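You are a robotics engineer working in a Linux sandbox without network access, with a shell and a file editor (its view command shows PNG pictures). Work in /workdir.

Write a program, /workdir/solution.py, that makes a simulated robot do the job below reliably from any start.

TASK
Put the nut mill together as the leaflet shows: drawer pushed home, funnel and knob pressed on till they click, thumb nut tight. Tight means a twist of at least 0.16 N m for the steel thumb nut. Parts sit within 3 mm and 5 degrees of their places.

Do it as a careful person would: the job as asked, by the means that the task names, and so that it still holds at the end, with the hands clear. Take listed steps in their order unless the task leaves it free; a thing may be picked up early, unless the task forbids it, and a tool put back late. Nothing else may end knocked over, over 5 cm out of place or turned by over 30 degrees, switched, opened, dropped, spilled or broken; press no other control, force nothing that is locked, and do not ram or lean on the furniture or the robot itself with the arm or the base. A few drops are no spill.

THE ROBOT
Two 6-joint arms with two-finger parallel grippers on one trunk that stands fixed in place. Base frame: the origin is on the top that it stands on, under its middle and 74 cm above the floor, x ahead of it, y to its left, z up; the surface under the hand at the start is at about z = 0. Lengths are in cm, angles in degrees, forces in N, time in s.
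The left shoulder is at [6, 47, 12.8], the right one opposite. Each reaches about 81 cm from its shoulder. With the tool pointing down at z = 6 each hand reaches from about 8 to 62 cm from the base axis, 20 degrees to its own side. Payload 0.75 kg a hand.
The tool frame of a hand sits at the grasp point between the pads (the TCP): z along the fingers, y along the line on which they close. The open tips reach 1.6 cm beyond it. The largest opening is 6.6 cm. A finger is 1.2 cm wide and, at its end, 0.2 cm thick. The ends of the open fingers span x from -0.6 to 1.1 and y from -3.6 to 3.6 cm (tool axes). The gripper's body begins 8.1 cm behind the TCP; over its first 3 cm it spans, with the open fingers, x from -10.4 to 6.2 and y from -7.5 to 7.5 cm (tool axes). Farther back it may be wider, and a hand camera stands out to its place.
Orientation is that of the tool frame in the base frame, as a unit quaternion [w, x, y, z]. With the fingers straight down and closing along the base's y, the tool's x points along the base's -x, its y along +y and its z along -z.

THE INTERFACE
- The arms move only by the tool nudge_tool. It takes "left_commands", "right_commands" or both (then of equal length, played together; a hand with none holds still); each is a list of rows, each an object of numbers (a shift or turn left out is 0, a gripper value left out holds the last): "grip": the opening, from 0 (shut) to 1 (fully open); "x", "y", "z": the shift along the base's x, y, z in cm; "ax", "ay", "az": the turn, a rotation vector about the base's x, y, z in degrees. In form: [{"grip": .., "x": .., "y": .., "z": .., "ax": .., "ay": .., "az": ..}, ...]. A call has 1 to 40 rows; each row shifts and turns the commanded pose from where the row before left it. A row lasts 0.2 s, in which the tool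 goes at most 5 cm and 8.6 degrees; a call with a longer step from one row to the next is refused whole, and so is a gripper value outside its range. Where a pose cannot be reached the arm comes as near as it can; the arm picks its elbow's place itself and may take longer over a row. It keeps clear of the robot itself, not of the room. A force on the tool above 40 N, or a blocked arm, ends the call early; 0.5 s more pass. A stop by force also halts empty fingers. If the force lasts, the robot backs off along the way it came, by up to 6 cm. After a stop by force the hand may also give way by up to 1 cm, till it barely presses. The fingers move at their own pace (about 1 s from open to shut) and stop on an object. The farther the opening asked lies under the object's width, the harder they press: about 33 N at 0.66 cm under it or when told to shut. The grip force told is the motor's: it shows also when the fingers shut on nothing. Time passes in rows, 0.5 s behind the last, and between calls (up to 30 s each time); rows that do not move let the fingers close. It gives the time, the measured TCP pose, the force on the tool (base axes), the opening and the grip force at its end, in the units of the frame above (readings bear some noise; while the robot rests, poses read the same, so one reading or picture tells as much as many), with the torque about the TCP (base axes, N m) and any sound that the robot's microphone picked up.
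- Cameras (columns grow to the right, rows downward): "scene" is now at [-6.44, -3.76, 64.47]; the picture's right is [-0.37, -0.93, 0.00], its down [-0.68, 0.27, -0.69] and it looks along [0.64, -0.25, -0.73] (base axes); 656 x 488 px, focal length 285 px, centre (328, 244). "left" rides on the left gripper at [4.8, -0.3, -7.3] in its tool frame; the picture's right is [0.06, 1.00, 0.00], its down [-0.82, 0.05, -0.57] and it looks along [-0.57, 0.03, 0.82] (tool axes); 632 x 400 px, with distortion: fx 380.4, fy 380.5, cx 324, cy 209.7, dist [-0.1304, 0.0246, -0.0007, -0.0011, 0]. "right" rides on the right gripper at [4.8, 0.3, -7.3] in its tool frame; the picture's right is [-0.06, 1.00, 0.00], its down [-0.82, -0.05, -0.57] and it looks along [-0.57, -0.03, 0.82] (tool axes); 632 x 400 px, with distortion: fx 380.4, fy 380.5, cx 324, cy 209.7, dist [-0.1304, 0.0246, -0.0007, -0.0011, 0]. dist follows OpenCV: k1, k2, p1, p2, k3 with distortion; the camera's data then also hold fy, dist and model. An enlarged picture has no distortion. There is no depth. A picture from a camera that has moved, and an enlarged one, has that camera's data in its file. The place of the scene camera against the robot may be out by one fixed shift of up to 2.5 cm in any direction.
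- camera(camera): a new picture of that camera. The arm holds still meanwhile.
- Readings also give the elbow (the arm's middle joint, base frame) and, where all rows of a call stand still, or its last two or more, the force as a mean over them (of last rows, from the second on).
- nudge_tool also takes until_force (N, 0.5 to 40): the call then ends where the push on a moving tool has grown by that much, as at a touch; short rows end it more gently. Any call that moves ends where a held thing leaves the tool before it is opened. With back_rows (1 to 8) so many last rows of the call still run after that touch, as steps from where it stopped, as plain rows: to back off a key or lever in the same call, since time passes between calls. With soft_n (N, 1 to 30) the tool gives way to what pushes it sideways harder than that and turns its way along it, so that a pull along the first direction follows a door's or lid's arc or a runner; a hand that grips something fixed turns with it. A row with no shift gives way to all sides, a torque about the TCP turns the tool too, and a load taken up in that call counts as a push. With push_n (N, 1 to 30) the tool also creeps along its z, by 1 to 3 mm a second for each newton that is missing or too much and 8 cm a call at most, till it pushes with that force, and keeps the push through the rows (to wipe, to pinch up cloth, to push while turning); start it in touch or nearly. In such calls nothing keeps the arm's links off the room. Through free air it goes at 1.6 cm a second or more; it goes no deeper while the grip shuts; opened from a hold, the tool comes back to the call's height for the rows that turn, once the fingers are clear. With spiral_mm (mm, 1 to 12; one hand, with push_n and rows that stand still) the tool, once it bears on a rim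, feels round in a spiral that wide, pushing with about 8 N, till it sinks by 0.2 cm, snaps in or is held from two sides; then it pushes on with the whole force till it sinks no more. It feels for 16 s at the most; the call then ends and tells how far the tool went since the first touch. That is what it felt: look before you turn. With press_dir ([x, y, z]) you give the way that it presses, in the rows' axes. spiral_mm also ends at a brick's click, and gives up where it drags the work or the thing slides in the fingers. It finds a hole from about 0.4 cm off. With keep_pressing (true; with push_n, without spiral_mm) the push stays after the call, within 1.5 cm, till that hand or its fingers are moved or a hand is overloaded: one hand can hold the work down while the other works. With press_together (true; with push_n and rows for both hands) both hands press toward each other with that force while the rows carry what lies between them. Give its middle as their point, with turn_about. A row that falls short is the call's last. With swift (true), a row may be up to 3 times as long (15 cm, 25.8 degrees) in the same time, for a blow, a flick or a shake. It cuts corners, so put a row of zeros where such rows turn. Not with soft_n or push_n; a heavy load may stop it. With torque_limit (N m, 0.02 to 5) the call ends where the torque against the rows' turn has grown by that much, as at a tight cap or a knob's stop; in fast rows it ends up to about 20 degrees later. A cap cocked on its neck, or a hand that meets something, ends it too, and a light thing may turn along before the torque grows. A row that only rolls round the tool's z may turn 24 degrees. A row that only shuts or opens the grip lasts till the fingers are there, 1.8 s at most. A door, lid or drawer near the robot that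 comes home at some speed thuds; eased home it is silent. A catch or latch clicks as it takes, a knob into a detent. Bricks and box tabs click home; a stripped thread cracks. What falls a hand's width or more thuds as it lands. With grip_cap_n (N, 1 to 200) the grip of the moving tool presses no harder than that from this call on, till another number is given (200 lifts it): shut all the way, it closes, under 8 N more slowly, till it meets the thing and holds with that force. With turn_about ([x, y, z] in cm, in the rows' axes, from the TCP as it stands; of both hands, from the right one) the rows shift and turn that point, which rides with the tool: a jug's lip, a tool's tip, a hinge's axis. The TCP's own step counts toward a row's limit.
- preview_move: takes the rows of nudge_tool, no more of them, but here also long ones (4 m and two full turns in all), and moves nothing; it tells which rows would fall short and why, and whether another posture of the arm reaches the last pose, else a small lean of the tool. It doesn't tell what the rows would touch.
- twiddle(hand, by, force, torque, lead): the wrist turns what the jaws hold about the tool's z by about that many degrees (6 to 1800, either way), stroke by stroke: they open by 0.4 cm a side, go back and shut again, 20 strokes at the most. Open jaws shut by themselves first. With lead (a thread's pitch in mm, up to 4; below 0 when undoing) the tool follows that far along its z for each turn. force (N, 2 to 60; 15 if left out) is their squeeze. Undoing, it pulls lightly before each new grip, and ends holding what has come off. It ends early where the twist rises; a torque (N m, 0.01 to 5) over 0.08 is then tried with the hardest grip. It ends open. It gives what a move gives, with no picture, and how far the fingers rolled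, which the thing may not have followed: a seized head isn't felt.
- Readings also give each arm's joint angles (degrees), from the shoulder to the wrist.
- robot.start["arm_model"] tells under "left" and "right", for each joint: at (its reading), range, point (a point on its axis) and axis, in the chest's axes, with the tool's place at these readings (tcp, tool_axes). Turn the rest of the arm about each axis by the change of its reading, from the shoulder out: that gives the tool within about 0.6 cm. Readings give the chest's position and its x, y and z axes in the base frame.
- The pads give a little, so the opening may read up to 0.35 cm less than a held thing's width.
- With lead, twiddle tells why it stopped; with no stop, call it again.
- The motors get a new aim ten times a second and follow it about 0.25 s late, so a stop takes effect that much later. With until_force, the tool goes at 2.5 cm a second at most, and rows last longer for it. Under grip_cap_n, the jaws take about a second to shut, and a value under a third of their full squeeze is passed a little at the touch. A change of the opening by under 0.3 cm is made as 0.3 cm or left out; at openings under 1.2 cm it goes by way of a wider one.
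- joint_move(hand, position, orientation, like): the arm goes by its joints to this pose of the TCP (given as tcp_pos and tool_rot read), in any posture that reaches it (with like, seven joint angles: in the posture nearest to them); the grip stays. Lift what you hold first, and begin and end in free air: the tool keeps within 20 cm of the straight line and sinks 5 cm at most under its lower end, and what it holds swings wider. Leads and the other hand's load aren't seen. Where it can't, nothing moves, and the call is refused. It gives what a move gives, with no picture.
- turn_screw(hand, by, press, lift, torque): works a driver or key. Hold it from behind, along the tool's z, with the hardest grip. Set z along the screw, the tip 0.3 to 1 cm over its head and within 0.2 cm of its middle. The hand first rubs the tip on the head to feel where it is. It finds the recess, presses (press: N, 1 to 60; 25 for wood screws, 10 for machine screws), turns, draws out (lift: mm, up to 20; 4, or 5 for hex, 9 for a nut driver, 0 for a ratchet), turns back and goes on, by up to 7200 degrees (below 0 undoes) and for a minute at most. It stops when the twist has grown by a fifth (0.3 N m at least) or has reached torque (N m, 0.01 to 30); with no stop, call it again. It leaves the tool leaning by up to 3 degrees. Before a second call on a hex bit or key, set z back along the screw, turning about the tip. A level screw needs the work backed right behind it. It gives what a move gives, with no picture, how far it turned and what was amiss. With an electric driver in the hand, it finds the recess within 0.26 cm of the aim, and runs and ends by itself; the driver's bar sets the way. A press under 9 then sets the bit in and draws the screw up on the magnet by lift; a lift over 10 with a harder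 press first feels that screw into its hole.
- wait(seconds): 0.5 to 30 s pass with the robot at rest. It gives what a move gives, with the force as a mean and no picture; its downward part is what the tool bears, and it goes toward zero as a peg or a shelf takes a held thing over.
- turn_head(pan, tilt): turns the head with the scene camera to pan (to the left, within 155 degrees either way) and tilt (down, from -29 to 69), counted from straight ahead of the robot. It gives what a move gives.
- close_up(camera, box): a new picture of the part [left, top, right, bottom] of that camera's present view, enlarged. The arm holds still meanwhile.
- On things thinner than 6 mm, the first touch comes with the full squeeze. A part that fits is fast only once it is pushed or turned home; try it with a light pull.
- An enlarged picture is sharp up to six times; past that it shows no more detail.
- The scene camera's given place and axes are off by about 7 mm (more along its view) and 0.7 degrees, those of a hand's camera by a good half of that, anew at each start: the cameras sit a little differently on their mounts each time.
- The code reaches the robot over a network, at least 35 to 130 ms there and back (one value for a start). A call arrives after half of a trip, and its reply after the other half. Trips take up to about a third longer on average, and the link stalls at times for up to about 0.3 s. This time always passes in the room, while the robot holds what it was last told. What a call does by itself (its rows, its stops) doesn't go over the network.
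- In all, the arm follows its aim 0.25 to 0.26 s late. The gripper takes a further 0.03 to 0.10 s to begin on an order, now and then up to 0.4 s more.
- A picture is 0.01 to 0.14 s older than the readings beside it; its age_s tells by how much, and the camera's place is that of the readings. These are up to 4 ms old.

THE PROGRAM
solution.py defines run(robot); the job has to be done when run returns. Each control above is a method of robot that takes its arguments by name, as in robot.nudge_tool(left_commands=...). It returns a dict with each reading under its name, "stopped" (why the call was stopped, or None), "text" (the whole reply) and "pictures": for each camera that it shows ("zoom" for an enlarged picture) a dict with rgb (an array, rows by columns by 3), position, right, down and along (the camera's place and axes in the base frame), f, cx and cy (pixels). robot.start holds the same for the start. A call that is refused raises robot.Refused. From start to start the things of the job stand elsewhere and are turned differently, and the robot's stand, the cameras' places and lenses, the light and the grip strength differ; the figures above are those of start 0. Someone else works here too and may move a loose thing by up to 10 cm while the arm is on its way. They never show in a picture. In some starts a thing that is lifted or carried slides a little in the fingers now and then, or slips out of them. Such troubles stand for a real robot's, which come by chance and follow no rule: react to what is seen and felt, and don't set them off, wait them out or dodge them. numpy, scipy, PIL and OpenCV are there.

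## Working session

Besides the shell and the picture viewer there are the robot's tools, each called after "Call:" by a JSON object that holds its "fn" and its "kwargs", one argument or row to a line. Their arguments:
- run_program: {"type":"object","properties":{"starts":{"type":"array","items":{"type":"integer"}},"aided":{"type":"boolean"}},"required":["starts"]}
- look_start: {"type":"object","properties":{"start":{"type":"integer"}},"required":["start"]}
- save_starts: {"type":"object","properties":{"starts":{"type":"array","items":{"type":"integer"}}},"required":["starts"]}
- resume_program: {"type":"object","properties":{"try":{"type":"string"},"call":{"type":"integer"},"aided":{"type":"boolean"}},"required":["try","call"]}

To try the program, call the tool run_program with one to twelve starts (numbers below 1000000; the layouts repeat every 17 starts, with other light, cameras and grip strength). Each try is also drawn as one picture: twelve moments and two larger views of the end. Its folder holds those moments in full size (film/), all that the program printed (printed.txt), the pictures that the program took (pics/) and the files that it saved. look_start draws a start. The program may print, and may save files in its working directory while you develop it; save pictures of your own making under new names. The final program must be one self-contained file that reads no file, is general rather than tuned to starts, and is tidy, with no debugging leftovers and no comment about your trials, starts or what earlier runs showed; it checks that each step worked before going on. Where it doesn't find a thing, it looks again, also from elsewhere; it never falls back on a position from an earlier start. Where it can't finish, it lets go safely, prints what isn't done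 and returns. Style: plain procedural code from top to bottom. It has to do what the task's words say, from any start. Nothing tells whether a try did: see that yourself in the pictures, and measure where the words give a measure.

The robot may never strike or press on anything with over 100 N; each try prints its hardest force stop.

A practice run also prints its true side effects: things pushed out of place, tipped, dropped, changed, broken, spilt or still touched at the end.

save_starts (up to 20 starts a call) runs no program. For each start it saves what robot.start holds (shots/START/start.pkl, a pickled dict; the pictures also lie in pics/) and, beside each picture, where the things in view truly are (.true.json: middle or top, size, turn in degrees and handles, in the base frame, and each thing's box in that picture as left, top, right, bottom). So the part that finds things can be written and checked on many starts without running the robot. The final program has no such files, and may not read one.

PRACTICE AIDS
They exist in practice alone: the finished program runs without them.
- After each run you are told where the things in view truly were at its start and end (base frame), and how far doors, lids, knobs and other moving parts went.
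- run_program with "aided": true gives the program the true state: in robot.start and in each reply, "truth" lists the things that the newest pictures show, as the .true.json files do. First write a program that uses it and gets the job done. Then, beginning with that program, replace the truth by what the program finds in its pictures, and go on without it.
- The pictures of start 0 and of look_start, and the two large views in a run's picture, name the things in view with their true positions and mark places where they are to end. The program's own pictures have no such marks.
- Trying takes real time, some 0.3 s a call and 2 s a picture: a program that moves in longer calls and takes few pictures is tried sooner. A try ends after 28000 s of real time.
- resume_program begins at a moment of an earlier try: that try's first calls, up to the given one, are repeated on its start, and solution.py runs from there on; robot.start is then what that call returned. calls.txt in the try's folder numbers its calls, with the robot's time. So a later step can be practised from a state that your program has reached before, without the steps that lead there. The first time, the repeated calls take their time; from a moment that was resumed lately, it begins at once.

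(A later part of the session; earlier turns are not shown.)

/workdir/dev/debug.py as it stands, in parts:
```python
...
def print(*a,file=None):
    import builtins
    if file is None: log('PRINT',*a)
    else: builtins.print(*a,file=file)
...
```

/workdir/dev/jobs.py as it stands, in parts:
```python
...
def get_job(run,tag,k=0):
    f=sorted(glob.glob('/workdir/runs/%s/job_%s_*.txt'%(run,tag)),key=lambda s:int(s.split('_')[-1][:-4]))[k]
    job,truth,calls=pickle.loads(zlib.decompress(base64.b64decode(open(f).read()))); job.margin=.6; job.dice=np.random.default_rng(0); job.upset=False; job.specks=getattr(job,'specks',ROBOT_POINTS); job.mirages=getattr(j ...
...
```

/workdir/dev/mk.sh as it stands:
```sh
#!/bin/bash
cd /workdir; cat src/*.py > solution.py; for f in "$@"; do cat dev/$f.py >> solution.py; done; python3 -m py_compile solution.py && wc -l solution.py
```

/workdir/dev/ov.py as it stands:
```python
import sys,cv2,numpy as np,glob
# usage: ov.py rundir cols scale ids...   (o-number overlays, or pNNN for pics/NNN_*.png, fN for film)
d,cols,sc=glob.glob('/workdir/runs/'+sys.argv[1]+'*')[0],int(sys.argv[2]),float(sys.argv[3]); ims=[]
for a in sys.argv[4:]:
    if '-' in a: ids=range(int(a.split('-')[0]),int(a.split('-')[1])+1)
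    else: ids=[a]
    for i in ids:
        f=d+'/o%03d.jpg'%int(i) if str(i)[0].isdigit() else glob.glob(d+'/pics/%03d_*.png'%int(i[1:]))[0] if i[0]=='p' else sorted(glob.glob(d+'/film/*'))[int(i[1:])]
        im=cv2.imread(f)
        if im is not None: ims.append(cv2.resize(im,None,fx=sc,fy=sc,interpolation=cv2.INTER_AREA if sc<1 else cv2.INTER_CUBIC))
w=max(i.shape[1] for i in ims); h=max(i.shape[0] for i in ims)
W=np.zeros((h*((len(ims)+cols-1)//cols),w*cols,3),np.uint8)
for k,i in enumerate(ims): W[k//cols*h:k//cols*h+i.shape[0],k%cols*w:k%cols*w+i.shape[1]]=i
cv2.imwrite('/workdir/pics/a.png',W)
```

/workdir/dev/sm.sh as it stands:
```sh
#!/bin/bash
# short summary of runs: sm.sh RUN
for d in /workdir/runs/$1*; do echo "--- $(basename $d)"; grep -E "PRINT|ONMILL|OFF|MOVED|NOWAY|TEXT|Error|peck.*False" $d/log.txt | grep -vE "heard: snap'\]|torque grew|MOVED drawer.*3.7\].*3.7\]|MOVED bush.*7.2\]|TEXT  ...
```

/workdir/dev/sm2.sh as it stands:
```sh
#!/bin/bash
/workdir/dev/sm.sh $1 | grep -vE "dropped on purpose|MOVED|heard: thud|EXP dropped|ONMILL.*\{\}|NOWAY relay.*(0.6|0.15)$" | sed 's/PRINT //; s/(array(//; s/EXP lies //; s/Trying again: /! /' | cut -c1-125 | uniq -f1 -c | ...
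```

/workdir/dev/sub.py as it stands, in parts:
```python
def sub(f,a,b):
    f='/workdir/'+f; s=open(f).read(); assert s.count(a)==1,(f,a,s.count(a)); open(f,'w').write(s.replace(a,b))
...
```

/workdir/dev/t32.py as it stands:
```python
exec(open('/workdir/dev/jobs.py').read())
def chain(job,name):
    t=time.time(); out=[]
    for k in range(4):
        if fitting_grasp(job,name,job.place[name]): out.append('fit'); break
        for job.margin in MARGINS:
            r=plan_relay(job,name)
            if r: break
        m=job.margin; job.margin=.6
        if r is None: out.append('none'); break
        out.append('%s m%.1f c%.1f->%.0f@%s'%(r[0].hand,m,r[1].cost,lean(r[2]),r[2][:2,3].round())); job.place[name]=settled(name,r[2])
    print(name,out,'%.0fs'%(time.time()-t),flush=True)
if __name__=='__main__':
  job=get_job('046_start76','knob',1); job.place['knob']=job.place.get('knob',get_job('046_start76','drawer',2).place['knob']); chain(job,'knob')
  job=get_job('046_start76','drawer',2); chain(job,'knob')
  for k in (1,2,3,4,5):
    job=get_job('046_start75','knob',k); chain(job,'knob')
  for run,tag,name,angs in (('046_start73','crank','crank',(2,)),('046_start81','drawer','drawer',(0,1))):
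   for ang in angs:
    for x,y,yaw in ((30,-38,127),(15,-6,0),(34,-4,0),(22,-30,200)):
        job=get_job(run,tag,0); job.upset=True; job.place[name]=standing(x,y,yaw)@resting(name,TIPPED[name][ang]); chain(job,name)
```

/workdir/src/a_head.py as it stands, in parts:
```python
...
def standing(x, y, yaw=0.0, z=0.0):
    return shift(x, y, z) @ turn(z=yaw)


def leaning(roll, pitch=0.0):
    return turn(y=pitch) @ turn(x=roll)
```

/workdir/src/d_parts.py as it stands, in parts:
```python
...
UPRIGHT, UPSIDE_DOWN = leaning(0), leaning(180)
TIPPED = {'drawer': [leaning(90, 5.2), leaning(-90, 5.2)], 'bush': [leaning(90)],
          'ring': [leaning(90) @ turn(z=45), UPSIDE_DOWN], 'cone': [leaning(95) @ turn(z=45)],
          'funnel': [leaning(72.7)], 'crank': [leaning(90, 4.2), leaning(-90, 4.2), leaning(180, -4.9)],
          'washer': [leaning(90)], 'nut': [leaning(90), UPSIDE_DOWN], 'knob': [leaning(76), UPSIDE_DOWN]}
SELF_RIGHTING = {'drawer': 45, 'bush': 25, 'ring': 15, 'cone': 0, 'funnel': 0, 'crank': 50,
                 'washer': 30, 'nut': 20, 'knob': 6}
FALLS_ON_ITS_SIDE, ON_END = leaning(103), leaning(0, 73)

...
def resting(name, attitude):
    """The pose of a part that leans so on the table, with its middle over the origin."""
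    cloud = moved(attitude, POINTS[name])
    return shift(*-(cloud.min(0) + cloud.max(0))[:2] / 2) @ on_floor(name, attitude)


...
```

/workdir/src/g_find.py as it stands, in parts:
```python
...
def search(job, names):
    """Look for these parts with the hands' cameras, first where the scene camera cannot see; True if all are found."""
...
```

```bash
cd /workdir; dev/sm2.sh 052
```

```text
--- 052_start83
      2 [132] !  in row 6 (right hand): the held thing left the tool.
[595] peck nut False 1.16
[602] peck nut False 1.17
[617] peck nut False 1.11
[799] The nut mill is assembled.
[799] SEAT knob 0.03 sup 0.98 0.04 0.06 -0.10 -1.22 0.65 39.33 true ('0.02 0.00 -0.21 -17.00', 4) o 102
--- 052_start84
[101] ! the drawer is not where it was.
[683] The nut mill is assembled.
[683] SEAT knob 0.05 sup 0.96 0.05 0.10 -0.09 -0.24 0.61 119.92 true ('0.04 0.15 -0.21 -102.00', 4) o 91
--- 052_start85
[592] ! the knob is not where it was.
[601] OFF knob -0.66 1.81 1.65 73.69 22.15 0.00
[603] ! the knob is not where it was.
[680] OFF knob 0.94 -1.56 1.62 23.78 -96.30 0.00
[684] ! the knob needs another hold.
[803] The nut mill is assembled.
[803] SEAT knob -0.03 sup 0.98 -0.01 0.04 -0.14 -0.72 -0.81 -99.80 true ('0.06 0.11 -0.21 93.00', 4) o 116
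--- 052_start86
[747] The nut mill is assembled.
[747] SEAT knob 0.05 sup 0.9 0.01 0.00 -0.07 -0.30 0.38 119.81 true ('0.12 0.00 -0.21 31.00', 4) o 92
--- 052_start87
[668] The nut mill is assembled.
[668] SEAT knob 0.03 sup 1.0 0.01 0.11 -0.08 -0.06 -0.06 20.18 true ('0.09 0.00 -0.21 139.00', 4) o 82
--- 052_start88
[175] ! the bush is not where it was.
[667] The nut mill is assembled.
[667] SEAT knob 0.07 sup 1.0 0.05 0.08 -0.08 0.46 1.05 99.72 true ('0.16 0.17 -0.21 -123.00', 4) o 91
--- 052_start89
[223] !  in row 6 (right hand): the held thing left the tool.
[300] !  in row 8 (left hand): the held thing left the tool.
[315] OFF cone -0.75 4.16 2.86 94.56 -26.93 43.82
[496] peck crank False 1.30
[508] peck crank False 1.28
[525] peck crank False 1.23
[759] The nut mill is assembled.
[759] SEAT knob 0.06 sup 0.98 0.03 0.10 -0.06 -1.18 0.58 20.39 true ('0.06 0.00 -0.21 -70.00', 4) o 103
--- 052_start90
[195] ! the ring is not where it was.
[686] The nut mill is assembled.
[686] SEAT knob 0.05 sup 1.0 0.04 0.09 -0.11 -0.42 0.52 80.42 true ('0.06 0.10 -0.21 64.00', 4) o 88
--- 052_start91
[104] !  in row 5 (right hand): the held thing left the tool.
[613] The nut mill is assembled.
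[613] SEAT knob 0.01 sup 0.97 0.03 0.11 -0.12 -1.29 0.51 40.57 true ('0.06 0.11 -0.21 87.00', 4) o 85
--- 052_start92
[392] peck crank False 1.34
[635] The nut mill is assembled.
[635] SEAT knob -0.07 sup 0.96 0.03 -0.00 -0.19 -1.02 0.90 39.58 true ('0.01 -0.02 -0.21 -160.00', 4) o 82
--- 052_start93
[681] The nut mill is assembled.
[681] SEAT knob 0.04 sup 0.9 0.05 0.06 -0.09 -0.63 0.36 59.95 true ('0.13 -0.05 -0.21 -163.00', 4) o 88
--- 052_start94
[616] The nut mill is assembled.
[616] SEAT knob 0.02 sup 0.96 -0.01 -0.06 -0.13 -0.09 0.55 79.71 true ('0.03 -0.11 -0.21 -46.00', 4) o 82
```

```bash
cd /workdir; grep -E "MOVED knob|knob" runs/052_start85/log.txt | cut -c1-200 | head -30; awk -F'[][]' '$2>=575 && $2<=626' runs/052_start83/log.txt | grep -vE "\]   g " | cut -c1-150
```

```text
[50] spot scene 39 cpu 10 ['drawer 0.91@40(26,4)', 'bush 0.90@40(33,13)', 'ring 0.88@42(49,10)', 'cone 0.88@42(38,15)', 'crank 0.88@43(24,-34)', 'washer 0.58@43(23,-34)', 'nut 0.97@43(20,-27)', 'bush 
[589] ===== knob t 955.7 909
[589] take right knob cost 0.0 [ -4.   9. 119.   3.  54.  -6.]
[590] MOVED knob [39.2, -48.6, 1.6] [35.7, -40.4, 1.6] tilt 126
[592] fit_near knob 0.13 170 -0.23 -0.82 -0.01 0.00 o 69
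[592] PRINT Trying again: the knob is not where it was.
[598] SEAT knob None sup 0.37 0.00 0.00 0.00 0.00 0.00 0.00 true ('14.12 -0.21 -16.21 -49.00', 126) o 73
[601] spot scene 600 cpu 1 ['knob 0.60@601(38,-42)'] missing [] o 74
[601] OFF knob -0.66 1.81 1.65 73.69 22.15 0.00
[601] ===== knob t 972.1 924
[601] relay knob right 15.19 -8.89 -60 margin 0.6
[601] take right knob cost 0.25 [ 24.  -4. 146. -54.  27.  92.]
[603] fit_near knob 0.32 225 -0.02 0.11 0.10 -1.06 o 76
[603] PRINT Trying again: the knob is not where it was.
[609] SEAT knob None sup 0.36 0.00 0.00 0.00 0.00 0.00 0.00 true ('14.12 -0.21 -16.21 -49.00', 126) o 80
[615] spot scene 611 cpu 9 ['knob 0.55@612(38,-42)', '@sweep knob [(36, -41), (38, -42), (25, 24)]', 'knob 0.69@613(36,-39)', 'knob 0.51@614(38,-42)'] missing ['knob'] o 81
[616] ===== knob t 990.9 970
[624] spot right 619 cpu 7 ['knob 0.67@621(57,-28)', '@sweep knob [(36, -40), (35, -43), (37, -42)]', 'knob 0.52@622(36,-41)', 'knob 0.52@624(36,-41)'] missing ['knob'] o 84
[631] spot right 627 cpu 6 ['knob 0.66@628(56,-20)', '@sweep knob [(35, 22), (33, 21), (35, 20)]'] missing ['knob'] o 85
[638] spot right 634 cpu 6 ['knob 0.63@635(37,-43)', '@sweep knob [(38, -40), (54, -28), (54, -31)]', 'knob 0.65@636(37,-43)', 'knob 0.57@637(56,-31)'] missing ['knob'] o 86
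[643] spot right 641 cpu 3 ['@sweep knob [(18, -42), (18, -45)]'] missing ['knob'] o 87
[649] spot right 646 cpu 4 ['@sweep knob [(26, 21), (24, 30), (25, 28)]'] missing ['knob'] o 88
[654] spot right 652 cpu 4 ['@sweep knob [(34, 21), (31, 19)]'] missing ['knob'] o 89
[661] spot left 658 cpu 7 ['@sweep knob [(31, 18), (31, 21), (34, 25)]', 'knob 0.55@659(29,19)', 'knob 0.54@660(29,19)', 'knob 0.54@661(29,19)'] missing ['knob'] o 90
[669] spot right 665 cpu 4 ['knob 0.57@666(36,-41)', '@sweep knob [(36, -41), (54, -38), (56, -39)]', 'knob 0.58@667(36,-41)'] missing ['knob'] o 91
[672] spot right 672 cpu 3 ['@sweep knob []'] missing ['knob'] o 92
[676] spot right 675 cpu 2 ['@sweep knob [(54, 29)]'] missing ['knob'] o 93
[680] spot right 679 cpu 1 ['knob 0.81@680(35,-40)'] missing [] o 94
[680] OFF knob 0.94 -1.56 1.62 23.78 -96.30 0.00
[682] relay knob right 15.11 -9.19 -150 margin 0.6
[577]  settle True 1 0.02 -0.03 -0.09
[579]  advance True 2 -0.00 -0.03 -0.16 F 2.10 0.80 3.80 
[579]  settle True 0 -0.01 -0.03 0.04
[582] grip nut w 2.81 0.83 393 -0.03 0.00 -0.00 -0.36 1.61 -0.01 o 76
[584] grip nut w 2.81 0.78 401 -0.00 0.00 0.01 0.22 1.39 -0.00 o 77
[585] mill right True 0.93 187 0.00 0.00 0.00 o 78
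[587]  advance True 1 -0.05 0.04 -0.08 F 7.20 8.90 2.70 part z 19.62
[591]  advance True 4 0.01 -0.00 -0.10 F 2.30 1.70 3.70 part z 18.75
[591]  settle True 0 0.01 0.01 -0.05
[595]  advance False 4 -0.01 -0.01 0.41 F -2.20 -3.40 2.40 part z 18.36
[595] peck nut False 1.16
[596]  advance True 0 -0.16 -0.14 -0.04 F -2.20 -2.90 -5.70 part z 18.81
[597]  settle True 1 -0.02 -0.03 -0.00
[602]  advance False 5 -0.01 0.01 0.42 F -5.40 -5.80 -2.50 part z 18.37
[602] peck nut False 1.17
[606] grip nut w 2.81 0.78 398 0.00 -0.00 -0.00 0.07 0.18 -0.00 o 79
[607] mill right True 0.87 179 0.00 0.00 0.00 o 80
[609]  advance True 1 0.10 -0.01 -0.19 F 7.80 7.10 2.40 part z 19.51
[612]  advance True 3 0.01 0.02 -0.02 F 1.00 1.50 4.00 part z 18.83
[612]  settle True 0 0.01 0.02 0.03
[617]  advance False 5 -0.01 -0.01 0.36 F -6.40 -6.50 0.40 part z 18.31
[617] peck nut False 1.11
[618]  advance True 0 -0.03 -0.09 -0.19 F -2.30 -2.20 -5.40 part z 18.66
[619]  settle True 1 0.05 -0.02 0.07
[625]  advance True 6 0.00 -0.11 0.06 F 6.60 6.60 6.10 part z 18.01
```

```bash
cd /workdir; python3 dev/ov.py 052_start85 3 0.8 76 94 96 97 98 99; grep -E "knob" runs/052_start85/log.txt | cut -c1-160 | sed -n 24,42p; grep -h "knob" runs/0[345]*/log.txt | grep -E "MOVED|EXP lies" | grep -oE "[0-9.]+\] tilt [0-9]+" | awk '$3>20' | sort | uniq -c | sort -rn | head -20
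```

```text
[661] spot left 658 cpu 7 ['@sweep knob [(31, 18), (31, 21), (34, 25)]', 'knob 0.55@659(29,19)', 'knob 0.54@660(29,19)', 'knob 0.54@661(29,19)'] missing ['knob'
[669] spot right 665 cpu 4 ['knob 0.57@666(36,-41)', '@sweep knob [(36, -41), (54, -38), (56, -39)]', 'knob 0.58@667(36,-41)'] missing ['knob'] o 91
[672] spot right 672 cpu 3 ['@sweep knob []'] missing ['knob'] o 92
[676] spot right 675 cpu 2 ['@sweep knob [(54, 29)]'] missing ['knob'] o 93
[680] spot right 679 cpu 1 ['knob 0.81@680(35,-40)'] missing [] o 94
[680] OFF knob 0.94 -1.56 1.62 23.78 -96.30 0.00
[682] relay knob right 15.11 -9.19 -150 margin 0.6
[682] take right knob cost 0.25 [  1.  23. 106.  16.  81.  20.]
[684] fit_near knob 0.33 218 -0.17 -0.26 1.02 -0.94 o 96
[684] PRINT Trying again: the knob needs another hold.
[684] ===== knob t 1148.4 1133
[684] relay knob right 14.81 -9.11 120 margin 0.6
[684] take right knob cost 1.5 [ -2.  13. 119.  22.  64.  42.]
[686] fit_near knob 0.62 226 0.19 0.13 0.07 -1.50 o 97
[697] grip knob w 2.54 0.8 221 0.03 -0.00 0.32 2.45 50.56 6.33 o 98
[700] grip knob w 2.54 0.94 209 0.02 0.01 -0.04 0.41 4.22 0.75 o 99
[708] MOVED knob [13.9, -8.8, 1.5] [14.4, -9.1, 1.3] tilt 76
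[709] relay knob right 15.11 -9.19 -150 margin 0.6
[709] take right knob cost 0.2500000000021618 [65. 32. 89. 23. 85. 34.]
      5 1.3] tilt 76
      3 1.6] tilt 180
      3 1.6] tilt 126
      2 1.2] tilt 76
      2 1.2] tilt 74
      1 1.6] tilt 128
      1 1.2] tilt 75
```

View /workdir/pics/a.png

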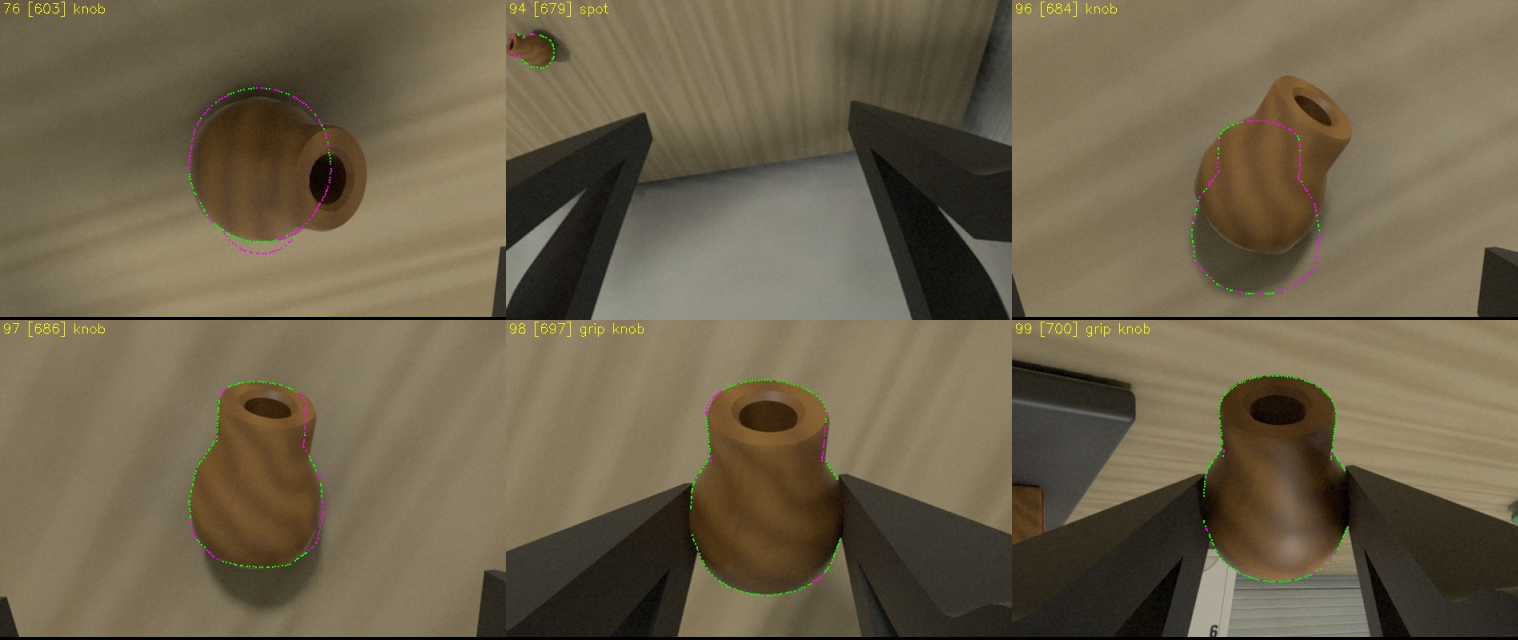

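```bash
cd /workdir; export OMP_NUM_THREADS=1 OPENBLAS_NUM_THREADS=1; cat runs/0[345]*/log.txt | grep -E "MOVED" | python3 -c "
import sys,re,collections
C=collections.defaultdict(collections.Counter)
for l in sys.stdin:
    m=re.search(r'MOVED (\w+) \[.*\] \[(.*), (.*), (.*)\] tilt (\d+)',l)
    if m and float(m[4])<6 and int(m[5])>3: C[m[1]][(int(m[5]),float(m[4]))]+=1
for n,c in C.items(): print(n,sorted(c.items()))
"; python3 - <<'E'
exec(open('dev/sub.py').read())
sub('src/d_parts.py',"""          'washer': [leaning(90)], 'nut': [leaning(90), UPSIDE_DOWN], 'knob': [leaning(76), UPSIDE_DOWN]}""","""          'washer': [leaning(90)], 'nut': [leaning(90), UPSIDE_DOWN], 'knob': [leaning(76), leaning(126), UPSIDE_DOWN]}""")
sub('src/d_parts.py',"leaning(103)","leaning(100)")
E
cat > dev/t35.py <<'E'
s=open('/workdir/dev/t32.py').read(); exec(s[:s.index("if __name__")])
for name,k in (('knob',1),('knob',2),('nut',1),('ring',1)):
  for x,y,yaw in ((30,-38,127),(15,-6,0),(35.7,-40.4,200)):
        job=get_job('052_start85',name,0); job.upset=True; job.place[name]=standing(x,y,yaw)@resting(name,TIPPED[name][k]); chain(job,name)
E
python3 dev/t35.py
```

```text
funnel [((5, 3.5), 1), ((73, 4.5), 1), ((73, 4.6), 5)]
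cone [((91, 1.5), 1), ((94, 1.3), 4)]
ring [((26, 2.5), 1), ((90, 2.7), 1), ((90, 2.8), 2), ((90, 3.1), 1)]
nut [((13, 1.0), 1), ((90, 1.5), 4), ((180, 0.8), 3)]
knob [((75, 1.2), 1), ((76, 1.2), 2), ((76, 1.3), 3), ((126, 1.6), 2), ((128, 1.6), 1)]
knob ['right m0.6 c4.0->76@[ 14. -10.]', 'right m0.6 c0.2->6@[15. -9.]', 'fit'] 2s
knob ['right m0.6 c1.5->76@[16. -8.]', 'right m0.6 c0.2->6@[15. -9.]', 'fit'] 2s
knob ['right m0.6 c1.5->76@[16. -8.]', 'right m0.6 c0.2->6@[15. -9.]', 'fit'] 2s
knob ['right m0.6 c0.6->100@[ 14. -10.]', 'right m0.6 c0.2->6@[15. -9.]', 'fit'] 10s
knob ['right m0.6 c0.6->100@[ 14. -10.]', 'right m0.6 c0.2->6@[15. -9.]', 'fit'] 18s
knob ['right m0.6 c0.6->100@[ 14. -10.]', 'right m0.6 c0.2->6@[15. -9.]', 'fit'] 11s
nut ['right m0.6 c0.6->100@[14. -9.]', 'right m0.6 c0.3->20@[15. -9.]', 'fit'] 12s
nut ['right m0.6 c0.6->100@[14. -9.]', 'right m0.6 c0.3->20@[15. -9.]', 'fit'] 19s
nut ['right m0.6 c0.6->100@[14. -9.]', 'right m0.6 c0.3->20@[15. -9.]', 'fit'] 11s
ring ['right m0.6 c1.9->100@[ 14. -10.]', 'right m0.6 c0.3->15@[15. -6.]', 'fit'] 4s
ring ['right m0.6 c0.6->90@[ 14. -10.]', 'right m0.6 c0.2->15@[15. -6.]', 'fit'] 9s
ring ['right m0.6 c0.6->90@[ 14. -10.]', 'right m0.6 c0.2->15@[15. -6.]', 'fit'] 3s
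```

```bash
cd /workdir; awk 'length>120{print FILENAME":"FNR": "$0}' src/*.py; dev/mk.sh; python3 - <<'E'
import ast,re,collections
s=open('/workdir/solution.py').read(); t=ast.parse(s)
names=[]
for n in t.body:
    if isinstance(n,(ast.FunctionDef,ast.ClassDef)): names.append(n.name)
    elif isinstance(n,ast.Assign): names+=[x.id for tg in n.targets for x in ast.walk(tg) if isinstance(x,ast.Name)]
    elif isinstance(n,(ast.Import,ast.ImportFrom)): names+=[(a.asname or a.name) for a in n.names]
loads=collections.Counter(x.id for x in ast.walk(t) if isinstance(x,ast.Name) and isinstance(x.ctx,ast.Load))
print('unused',[n for n in names if not loads[n]])
print('dupes',[n for n,c in collections.Counter(names).items() if c>1])
for f in t.body:
    if isinstance(f,ast.FunctionDef):
        st={x.id for x in ast.walk(f) if isinstance(x,ast.Name) and isinstance(x.ctx,ast.Store)}|{a.arg for a in f.args.args}
        ld={x.id for x in ast.walk(f) if isinstance(x,ast.Name) and isinstance(x.ctx,ast.Load)}
        if st-ld-{'_'}: print(f.name,'unused local',st-ld-{'_'})
        sh=(st&set(names))
        if sh: print(f.name,'shadows',sh)
E
```

```text
src/e_arm.py:57:     forearm = shift(*arm.shoulder) @ turn(z=waist) @ turn(y=shoulder) @ shift(ELBOW_OFFSET, 0, UPPER_ARM) @ turn(y=elbow)
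src/f_look.py:192:     fit = best_fit((fit_shape([view], shape, np.eye(4), [0.5] * 3 + [0.6] * 3, (20, 14, 8, 5, 3, 3), view.pose, shift(*seed))
src/g_find.py:46:     return np.select([known, odd < 1, red - blue > 0.15, green > -0.55, tinted < 1], [KNOWN, TABLE, WARM, PALE, SHADE], DARK)
src/g_find.py:262:     view.blockers, view.free = view.blockers + things, view.free * ~silhouette(view, things[1:] + [(COLLAR, job.mill)], 0.1)
src/g_find.py:325:         spot_parts(job, scene_view(job, table_grid(*WORK_AREA, 4.0).reshape(-1, 3)), lambda points: scene_view(job, points))
src/h_hold.py:100:         rooms = [np.linalg.norm((np.abs(near @ turn(z=yaw)[:2, :2]) - half).clip(0), axis=1).min(initial=5) for yaw in yaws]
src/h_hold.py:101:         poses = [standing(x, y, yaw) @ rest for yaw, room in zip(yaws, rooms) if room > max(2.0, np.median(rooms) - 1.5)]
src/h_hold.py:183:     slid = best_fit((fit_shape([view], shape, pads @ slide @ inverse(pads) @ expected, [0.5, 0.1, 0.5, 4 * roll ** 2, 8, spin + 1.5],
src/i_fit.py:126:             settle(arm, carrying(arm, level @ shift(0.9, aside, 0)), moved(arm.grip, (10, 0, 1)), aside=0.07, height=0.15)
2382 solution.py
unused []
dupes []
wrap shadows {'period'}
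lathe shadows {'run'}
side_lines shadows {'run'}
all_edges shadows {'between'}
make_arm shadows {'mount'}
link_angles shadows {'rise'}
calibrate shadows {'mount'}
```

```bash
cd /workdir; cat src/f_look.py; grep -n "run\b\|between" src/b_solid.py src/c_view.py | cut -c1-160
```

```text
# ---------------------------------------------------------------- looking

def box_around(view, points, most):
    """The part of a camera's view that shows these points, enlarged `most` times at most."""
    spots = pixels(view, points)
    low, high = np.clip([spots.min(0), spots.max(0)], 0, view.size)
    half = view.size / 2 / np.clip(np.min(view.size / (high - low + 1)), 1, most)
    middle = np.clip((low + high) / 2, half, view.size - half)
    return [int(value) for value in np.r_[middle - half, middle + half]]


def photograph(job, camera, box=None):
    if box is None:
        return make_view(call(job, 'camera', camera=camera)['pictures'][camera])
    return make_view(call(job, 'close_up', camera=camera, box=box)['pictures']['zoom'])


def padded(points, margin):
    return np.vstack([points + margin * way for way in np.r_[np.eye(3), -np.eye(3)]])


def things_in_sight(job, without=None):
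    return [(MILL, job.mill)] + [(SHAPES[name], pose) for name, pose in job.place.items() if name != without]


def arm_blockers(arm):
    """Boxes round an arm and what it holds, for telling what they hide from the scene camera."""
    angles = angles_now(arm) + arm.offsets
    forearm, pose = (arm.base @ each for each in links(arm, angles))
    upper = arm.base @ shift(*arm.shoulder) @ turn(z=angles[0]) @ turn(y=angles[1])
    hand = [block(*((hull[:, i].min(), hull[:, i + 1].max()) for i in (0, 2)), hull[:, 4], step=1.0)
            for hull in loaded_hulls(arm)]
    return [(hand, pose), ([block((-4, 4), (-5, 5), (-4, FOREARM + 3), step=2.0)], forearm),
            ([block((-4, 9), (-5.5, 5.5), (-4, UPPER_ARM + 3), step=2.0)], upper)]


def scene_view(job, points=None, most=5.5):
    """A picture from the scene camera, enlarged on the points if there are any."""
    view = photograph(job, 'scene', None if points is None else box_around(job.overview, points, most))
    view.pose = job.scene_fix @ view.pose
    view.blockers = [(ROBOT, np.eye(4))] + arm_blockers(job.left) + arm_blockers(job.right)
    return view


def lens_at(arm, pose):
    """The hand camera's view, without a picture, for this pose of the tool."""
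    lens = arm.lens
    return SimpleNamespace(pose=pose @ arm.mount, size=lens.size, focal=lens.focal, centre=lens.centre, dist=lens.dist)


def hand_view(arm, points=None, most=3.0):
    """A picture from a hand's camera, enlarged on the points if there are any."""
    view = photograph(arm.job, arm.hand, None if points is None else box_around(lens_at(arm, tool(arm)), points, most))
    view.angles, view.tool = angles_now(arm), tool(arm)
    view.pose = view.tool @ arm.mount
    fingers = finger_screens(opening(arm))
    view.blockers = [(fingers, view.tool)]
    for piece in fingers:
        rim = np.vstack([np.linspace(a, b, 12) for a, b in zip(piece.corners, np.roll(piece.corners, -1, 0))])
        cv2.fillPoly(view.free, [pixels(view, moved(view.tool, rim)).astype(np.int32)], 0.0)
    view.free = cv2.erode(view.free, np.ones((9, 9)))
    return view


def ground_spot(view, spots, height):
    """Where the sight lines through these pixels meet a level plane."""
    flat = (np.asarray(spots, float).reshape(-1, 2) - view.centre) / view.focal
    if view.dist is not None:
        flat = cv2.undistortPoints(flat[:, None], np.eye(3), np.asarray(view.dist, float))[:, 0]
    rays = np.c_[flat, np.ones(len(flat))] @ view.pose[:3, :3].T
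    return view.pose[:3, 3] + rays * (height - view.pose[2, 3]) / np.minimum(rays[:, 2:], -0.05)


def viewpoints(arm, target, distances, tilts, leans, margin):
    """The clear joint angles from which the hand's camera looks at a point, leaning away from the shoulder."""
    hulls, points, found = loaded_hulls(arm), obstacles(arm.job), []
    across = unit(np.cross(target - arm.shoulder, (0, 0, 1)))
    for distance, tilt, outward, yaw in itertools.product(distances, tilts, leans, range(0, 360, 20)):
        spot = moved(arm.mount, distance * unit(np.array([0, -0.15, 1])))
        pose = shift(*target) @ turn(*outward * across) @ turn(z=yaw) @ turn(y=180 + tilt) @ shift(*-spot)
        angles = angles_for(arm, pose)
        if angles[2] > WELL_BENT and clearance(arm, angles, hulls, points) >= margin:
            found.append(angles)
    return found


# ---------------------------------------------------------------- the mill, and calibration on it

def upright(pose, z=0.0):
    return standing(*pose[:2, 3], heading(pose), z)


def mill_view(job):
    return scene_view(job, padded(moved(job.mill, MILL_POINTS), 0.5))


def mill_shape(job):
    return MILL + placed(SHAPES['funnel'], SEATS['funnel']) * ('funnel' in job.fitted)


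def sight_mill(view, shape, guess, yaws, radius):
    """The best fit of the mill to a view whose direction may be out by `radius` pixels."""
    fits = []
    for _, pose, (right, down) in slide_search(view, shape, [guess @ turn(z=yaw) for yaw in yaws], radius, 3, keep=5):
        swing = view.pose @ turn(*np.degrees([-down / view.focal[1], right / view.focal[0], 0])) @ inverse(view.pose)
        fits.append(fit_shape([view], shape, swing @ pose, [2, 2, 2, 5, 5, 5], reaches=(12, 12, 8, 5, 3, 3)))
        if fits[-1].support > 0.85:
            break
    return best_fit(fits)


def spot_mill(job):
    """The red mill's pose as the scene camera sees it, or None."""
    job.overview = view = scene_view(job)
    red, green, blue = np.moveaxis(view.soft, 2, 0)
    mask = (red > 1.9 * green + 4) & (green < 1.4 * blue + 6)
    _, _, stats, middles = cv2.connectedComponentsWithStats(mask.astype(np.uint8))
    for blob in 1 + np.argsort(-stats[1:, cv2.CC_STAT_AREA])[:3]:
        guess = standing(*ground_spot(view, middles[blob], 7.0)[0, :2])
        close = scene_view(job, padded(moved(guess, MILL_POINTS), 5))
        fit = sight_mill(close, mill_shape(job), guess, range(-180, 180, 6), 70)
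        if fit.support > 0.6:
            return fit.pose
    return None


def find_mill(job):
    """Turn the head till it sees the mill, and take the mill to stand level on the table."""
    job.scene_fix = np.eye(4)
    for pan, tilt in ((-12, 60), (-35, 55), (15, 55)):
        call(job, 'turn_head', pan=pan, tilt=tilt)
        seen = spot_mill(job)
        if seen is not None:
            job.mill = upright(seen)
            return align_scene_camera(job)
    raise Trouble('the mill is not to be seen')


def refind_mill(job):
    """Make sure of the mill's pose, which may have been moved."""
    if not follow_mill(job, mill_view(job), 7.0):
        seen = spot_mill(job)
        if seen is None:
            raise Trouble('the mill is not to be seen')
        move_mill(job, upright(seen))


def follow_mill(job, view, height):
    """Measure the mill anew, as seen at this height of its shaft; False if it is not where it was."""
    blockers = view.blockers
    view.blockers = blockers + things_in_sight(job)[1:]
    fit = best_fit(fit_shape([view], mill_shape(job), job.mill, [0.5, 0.5, 0.05, 0.1, 0.1, 1.5], reaches,
                             about=job.mill @ shift(z=height)) for reaches in ((5, 3, 3), (20, 12, 8, 5, 3, 3)))
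    view.blockers = blockers
    if fit.support > 0.55 and fit.count > 200:
        move_mill(job, upright(fit.pose @ shift(z=height)))
    return fit.support > 0.45 or fit.count < 100


def move_mill(job, pose):
    for name in job.fitted:
        job.place[name] = pose @ inverse(job.mill) @ job.place[name]
    job.mill = pose


def align_scene_camera(job):
    """Correct the scene camera's pose so that it sees the mill where the hand does."""
    view = scene_view(job, padded(moved(job.mill, MILL_POINTS), 4))
    first = sight_mill(view, MILL, job.mill, (-3, 0, 3), 90).pose
    fit = fit_shape([view], MILL, job.mill, [2, 2, 2, 0.7, 0.7, 0.7], (5, 3, 3), about=view.pose, first=first)
    if fit.support < 0.6:
        raise Trouble('the scene camera does not show the mill where the hand sees it')
    job.scene_fix = job.mill @ inverse(fit.pose) @ job.scene_fix
    job.overview = scene_view(job)


def whitener(fit, shift_floor, turn_floor):
    """The matrix that scales a pose error by how well the fit knows each of its directions."""
    spread = np.linalg.inv(fit.know) + np.diag(np.repeat([shift_floor, turn_floor], 3) ** 2)
    return np.linalg.cholesky(np.linalg.inv(spread)).T


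def sight_fingers(arm):
    """Measure where the camera sits on the hand by the outline of the fingers."""
    set_opening(arm, 4.6)
    view = photograph(arm.job, arm.hand)
    view.pose, shape = arm.given_mount, finger_edges(opening(arm))
    set_opening(arm, FULL_OPENING)
    across = np.linspace(-0.8, 0.8, 5)
    fit = best_fit((fit_shape([view], shape, np.eye(4), [0.5] * 3 + [0.6] * 3, (20, 14, 8, 5, 3, 3), view.pose, shift(*seed))
                    for seed in itertools.product(across, across, (-0.6, 0, 0.6))), by='score')
    if fit.score > max(0.6, arm.finger_score):
        arm.finger_fit, arm.finger_score = (inverse(fit.pose) @ view.pose, whitener(fit, 0.02, 0.1)), fit.score


def calibrate(arm):
    """Solve for the joints' offsets and the camera's mount that explain all sightings of the mill."""
    job = arm.job
    base_doubt, mill_doubt = ([0.3, 0.3, 0.3], [3.0] * 3) if arm is job.right else ([2.0, 0.3, 0.3], [1e-3] * 3)
    doubt = np.r_[base_doubt, np.repeat([0.15, 0.5, 0.5, 1.0, 2.5], 3), mill_doubt]

    def residuals(x):
        base, mount, mill = motion(x[:6]), arm.given_mount @ motion(x[6:12]), arm.first_mill @ standing(*x[18:])
        errors = [weight @ numbers(inverse(base @ links(arm, angles + x[12:18])[1] @ mount @ seen) @ mill)
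                  for angles, seen, weight in arm.sightings]
        if arm.finger_fit is not None:
            errors.append(arm.finger_fit[1] @ numbers(inverse(mount) @ arm.finger_fit[0]))
        return np.concatenate(errors + [x / doubt])

    arm.unknowns = x = least_squares(residuals, arm.unknowns, loss='soft_l1', f_scale=2, x_scale=doubt, max_nfev=15).x
    arm.base, arm.mount, arm.offsets = motion(x[:6]), arm.given_mount @ motion(x[6:12]), x[12:18]
    job.mill = arm.first_mill @ standing(*x[18:])


def calibrate_arm(arm, count):
    """Look at the mill from several well spread postures, and calibrate the arm on that."""
    job = arm.job
    arm.first_mill, arm.unknowns, arm.sightings = job.mill, np.zeros(21), []
    leans = (0,) if arm is job.right else (0, 15, 30)
    choices = [angles for angles in viewpoints(arm, moved(job.mill, (-2, 0, 8)), (22, 29, 36), (-25, 0, 25), leans, 3.9)
               if pose_at(arm, angles)[2, 3] > 23]
    visited = [angles_now(arm)]
    for _ in range(2 * count):
        if len(arm.sightings) >= count or not choices:
            break
        apart = [min(np.linalg.norm((angles - old) * [2, 2, 2, 2, 2, 1]) for old in visited) for angles in choices]
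        visited.append(choices.pop(int(np.argmax(apart) if arm.sightings else np.argmin(apart))))
        path = clear_path(arm, visited[-1])
        if path is None:
            continue
        play_rows(arm, path)
        if arm.finger_score < 0.87:
            sight_fingers(arm)
        view = hand_view(arm)
        fit = sight_mill(view, MILL, job.mill, (-6, -3, 0, 3, 6), 90 if len(arm.sightings) < 2 else 40)
        if fit.support > 0.7:
            arm.sightings.append((view.angles, inverse(view.pose) @ fit.pose, whitener(fit, 0.03, 0.1)))
            calibrate(arm)
    if len(arm.sightings) < count - 2:
        raise Trouble(f'the {arm.hand} hand could not make out the mill')
src/b_solid.py:48:    run = np.roll(profile, -1, 0) - profile
src/b_solid.py:49:    normals = unit(np.c_[run[:, 1], -run[:, 0]])
src/b_solid.py:60:    return make_solid('lathe', rows[:, :3], place, profile=profile, run=run, normals=normals, step=step, sides=sides,
src/b_solid.py:88:    for (radius, z), run, normal in zip(solid.profile, solid.run, solid.normals):
src/b_solid.py:91:            share = np.linspace(0, 1, round(np.hypot(*run) / solid.step) + 3)[1:-1, None]
src/b_solid.py:95:                along, face = out * run[0] + up * run[1], out * normal[0] + up * normal[1]
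src/b_solid.py:128:    for (radius, z), (wider, higher) in zip(solid.profile, solid.run):
src/b_solid.py:168:        sight, between = local - point, unit(first + second)
src/b_solid.py:171:        across *= np.sign(dot(across, between))[:, None]
src/b_solid.py:172:        outward = np.where(faces[:, None] == 1, across, between)
src/b_solid.py:173:        seen = point + rounding[:, None] * (outward - between / (dot(between, first)[:, None] + 1e-9))
src/b_solid.py:176:                      moved(solid.place, point + 0.02 * (between + unit(sight)))))
```

```bash
cd /workdir && ls && wc -l src/*.py && cat dev/mk.sh && awk 'length>120 {print FILENAME": "FNR": "$0}' src/*.py
```

```text
__pycache__
dev
pics
runs
shots
solution.py
src
src_v1
src_v2
src_v3
src_v4
src_v5
start0
    88 src/a_head.py
   191 src/b_solid.py
   147 src/c_view.py
   233 src/d_parts.py
   343 src/e_arm.py
   242 src/f_look.py
   368 src/g_find.py
   311 src/h_hold.py
   260 src/i_fit.py
   199 src/j_main.py
  2382 total
#!/bin/bash
cd /workdir; cat src/*.py > solution.py; for f in "$@"; do cat dev/$f.py >> solution.py; done; python3 -m py_compile solution.py && wc -l solution.py
src/e_arm.py: 57:     forearm = shift(*arm.shoulder) @ turn(z=waist) @ turn(y=shoulder) @ shift(ELBOW_OFFSET, 0, UPPER_ARM) @ turn(y=elbow)
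src/f_look.py: 192:     fit = best_fit((fit_shape([view], shape, np.eye(4), [0.5] * 3 + [0.6] * 3, (20, 14, 8, 5, 3, 3), view.pose, shift(*seed))
src/g_find.py: 46:     return np.select([known, odd < 1, red - blue > 0.15, green > -0.55, tinted < 1], [KNOWN, TABLE, WARM, PALE, SHADE], DARK)
src/g_find.py: 262:     view.blockers, view.free = view.blockers + things, view.free * ~silhouette(view, things[1:] + [(COLLAR, job.mill)], 0.1)
src/g_find.py: 325:         spot_parts(job, scene_view(job, table_grid(*WORK_AREA, 4.0).reshape(-1, 3)), lambda points: scene_view(job, points))
src/h_hold.py: 100:         rooms = [np.linalg.norm((np.abs(near @ turn(z=yaw)[:2, :2]) - half).clip(0), axis=1).min(initial=5) for yaw in yaws]
src/h_hold.py: 101:         poses = [standing(x, y, yaw) @ rest for yaw, room in zip(yaws, rooms) if room > max(2.0, np.median(rooms) - 1.5)]
src/h_hold.py: 183:     slid = best_fit((fit_shape([view], shape, pads @ slide @ inverse(pads) @ expected, [0.5, 0.1, 0.5, 4 * roll ** 2, 8, spin + 1.5],
src/i_fit.py: 126:             settle(arm, carrying(arm, level @ shift(0.9, aside, 0)), moved(arm.grip, (10, 0, 1)), aside=0.07, height=0.15)
```

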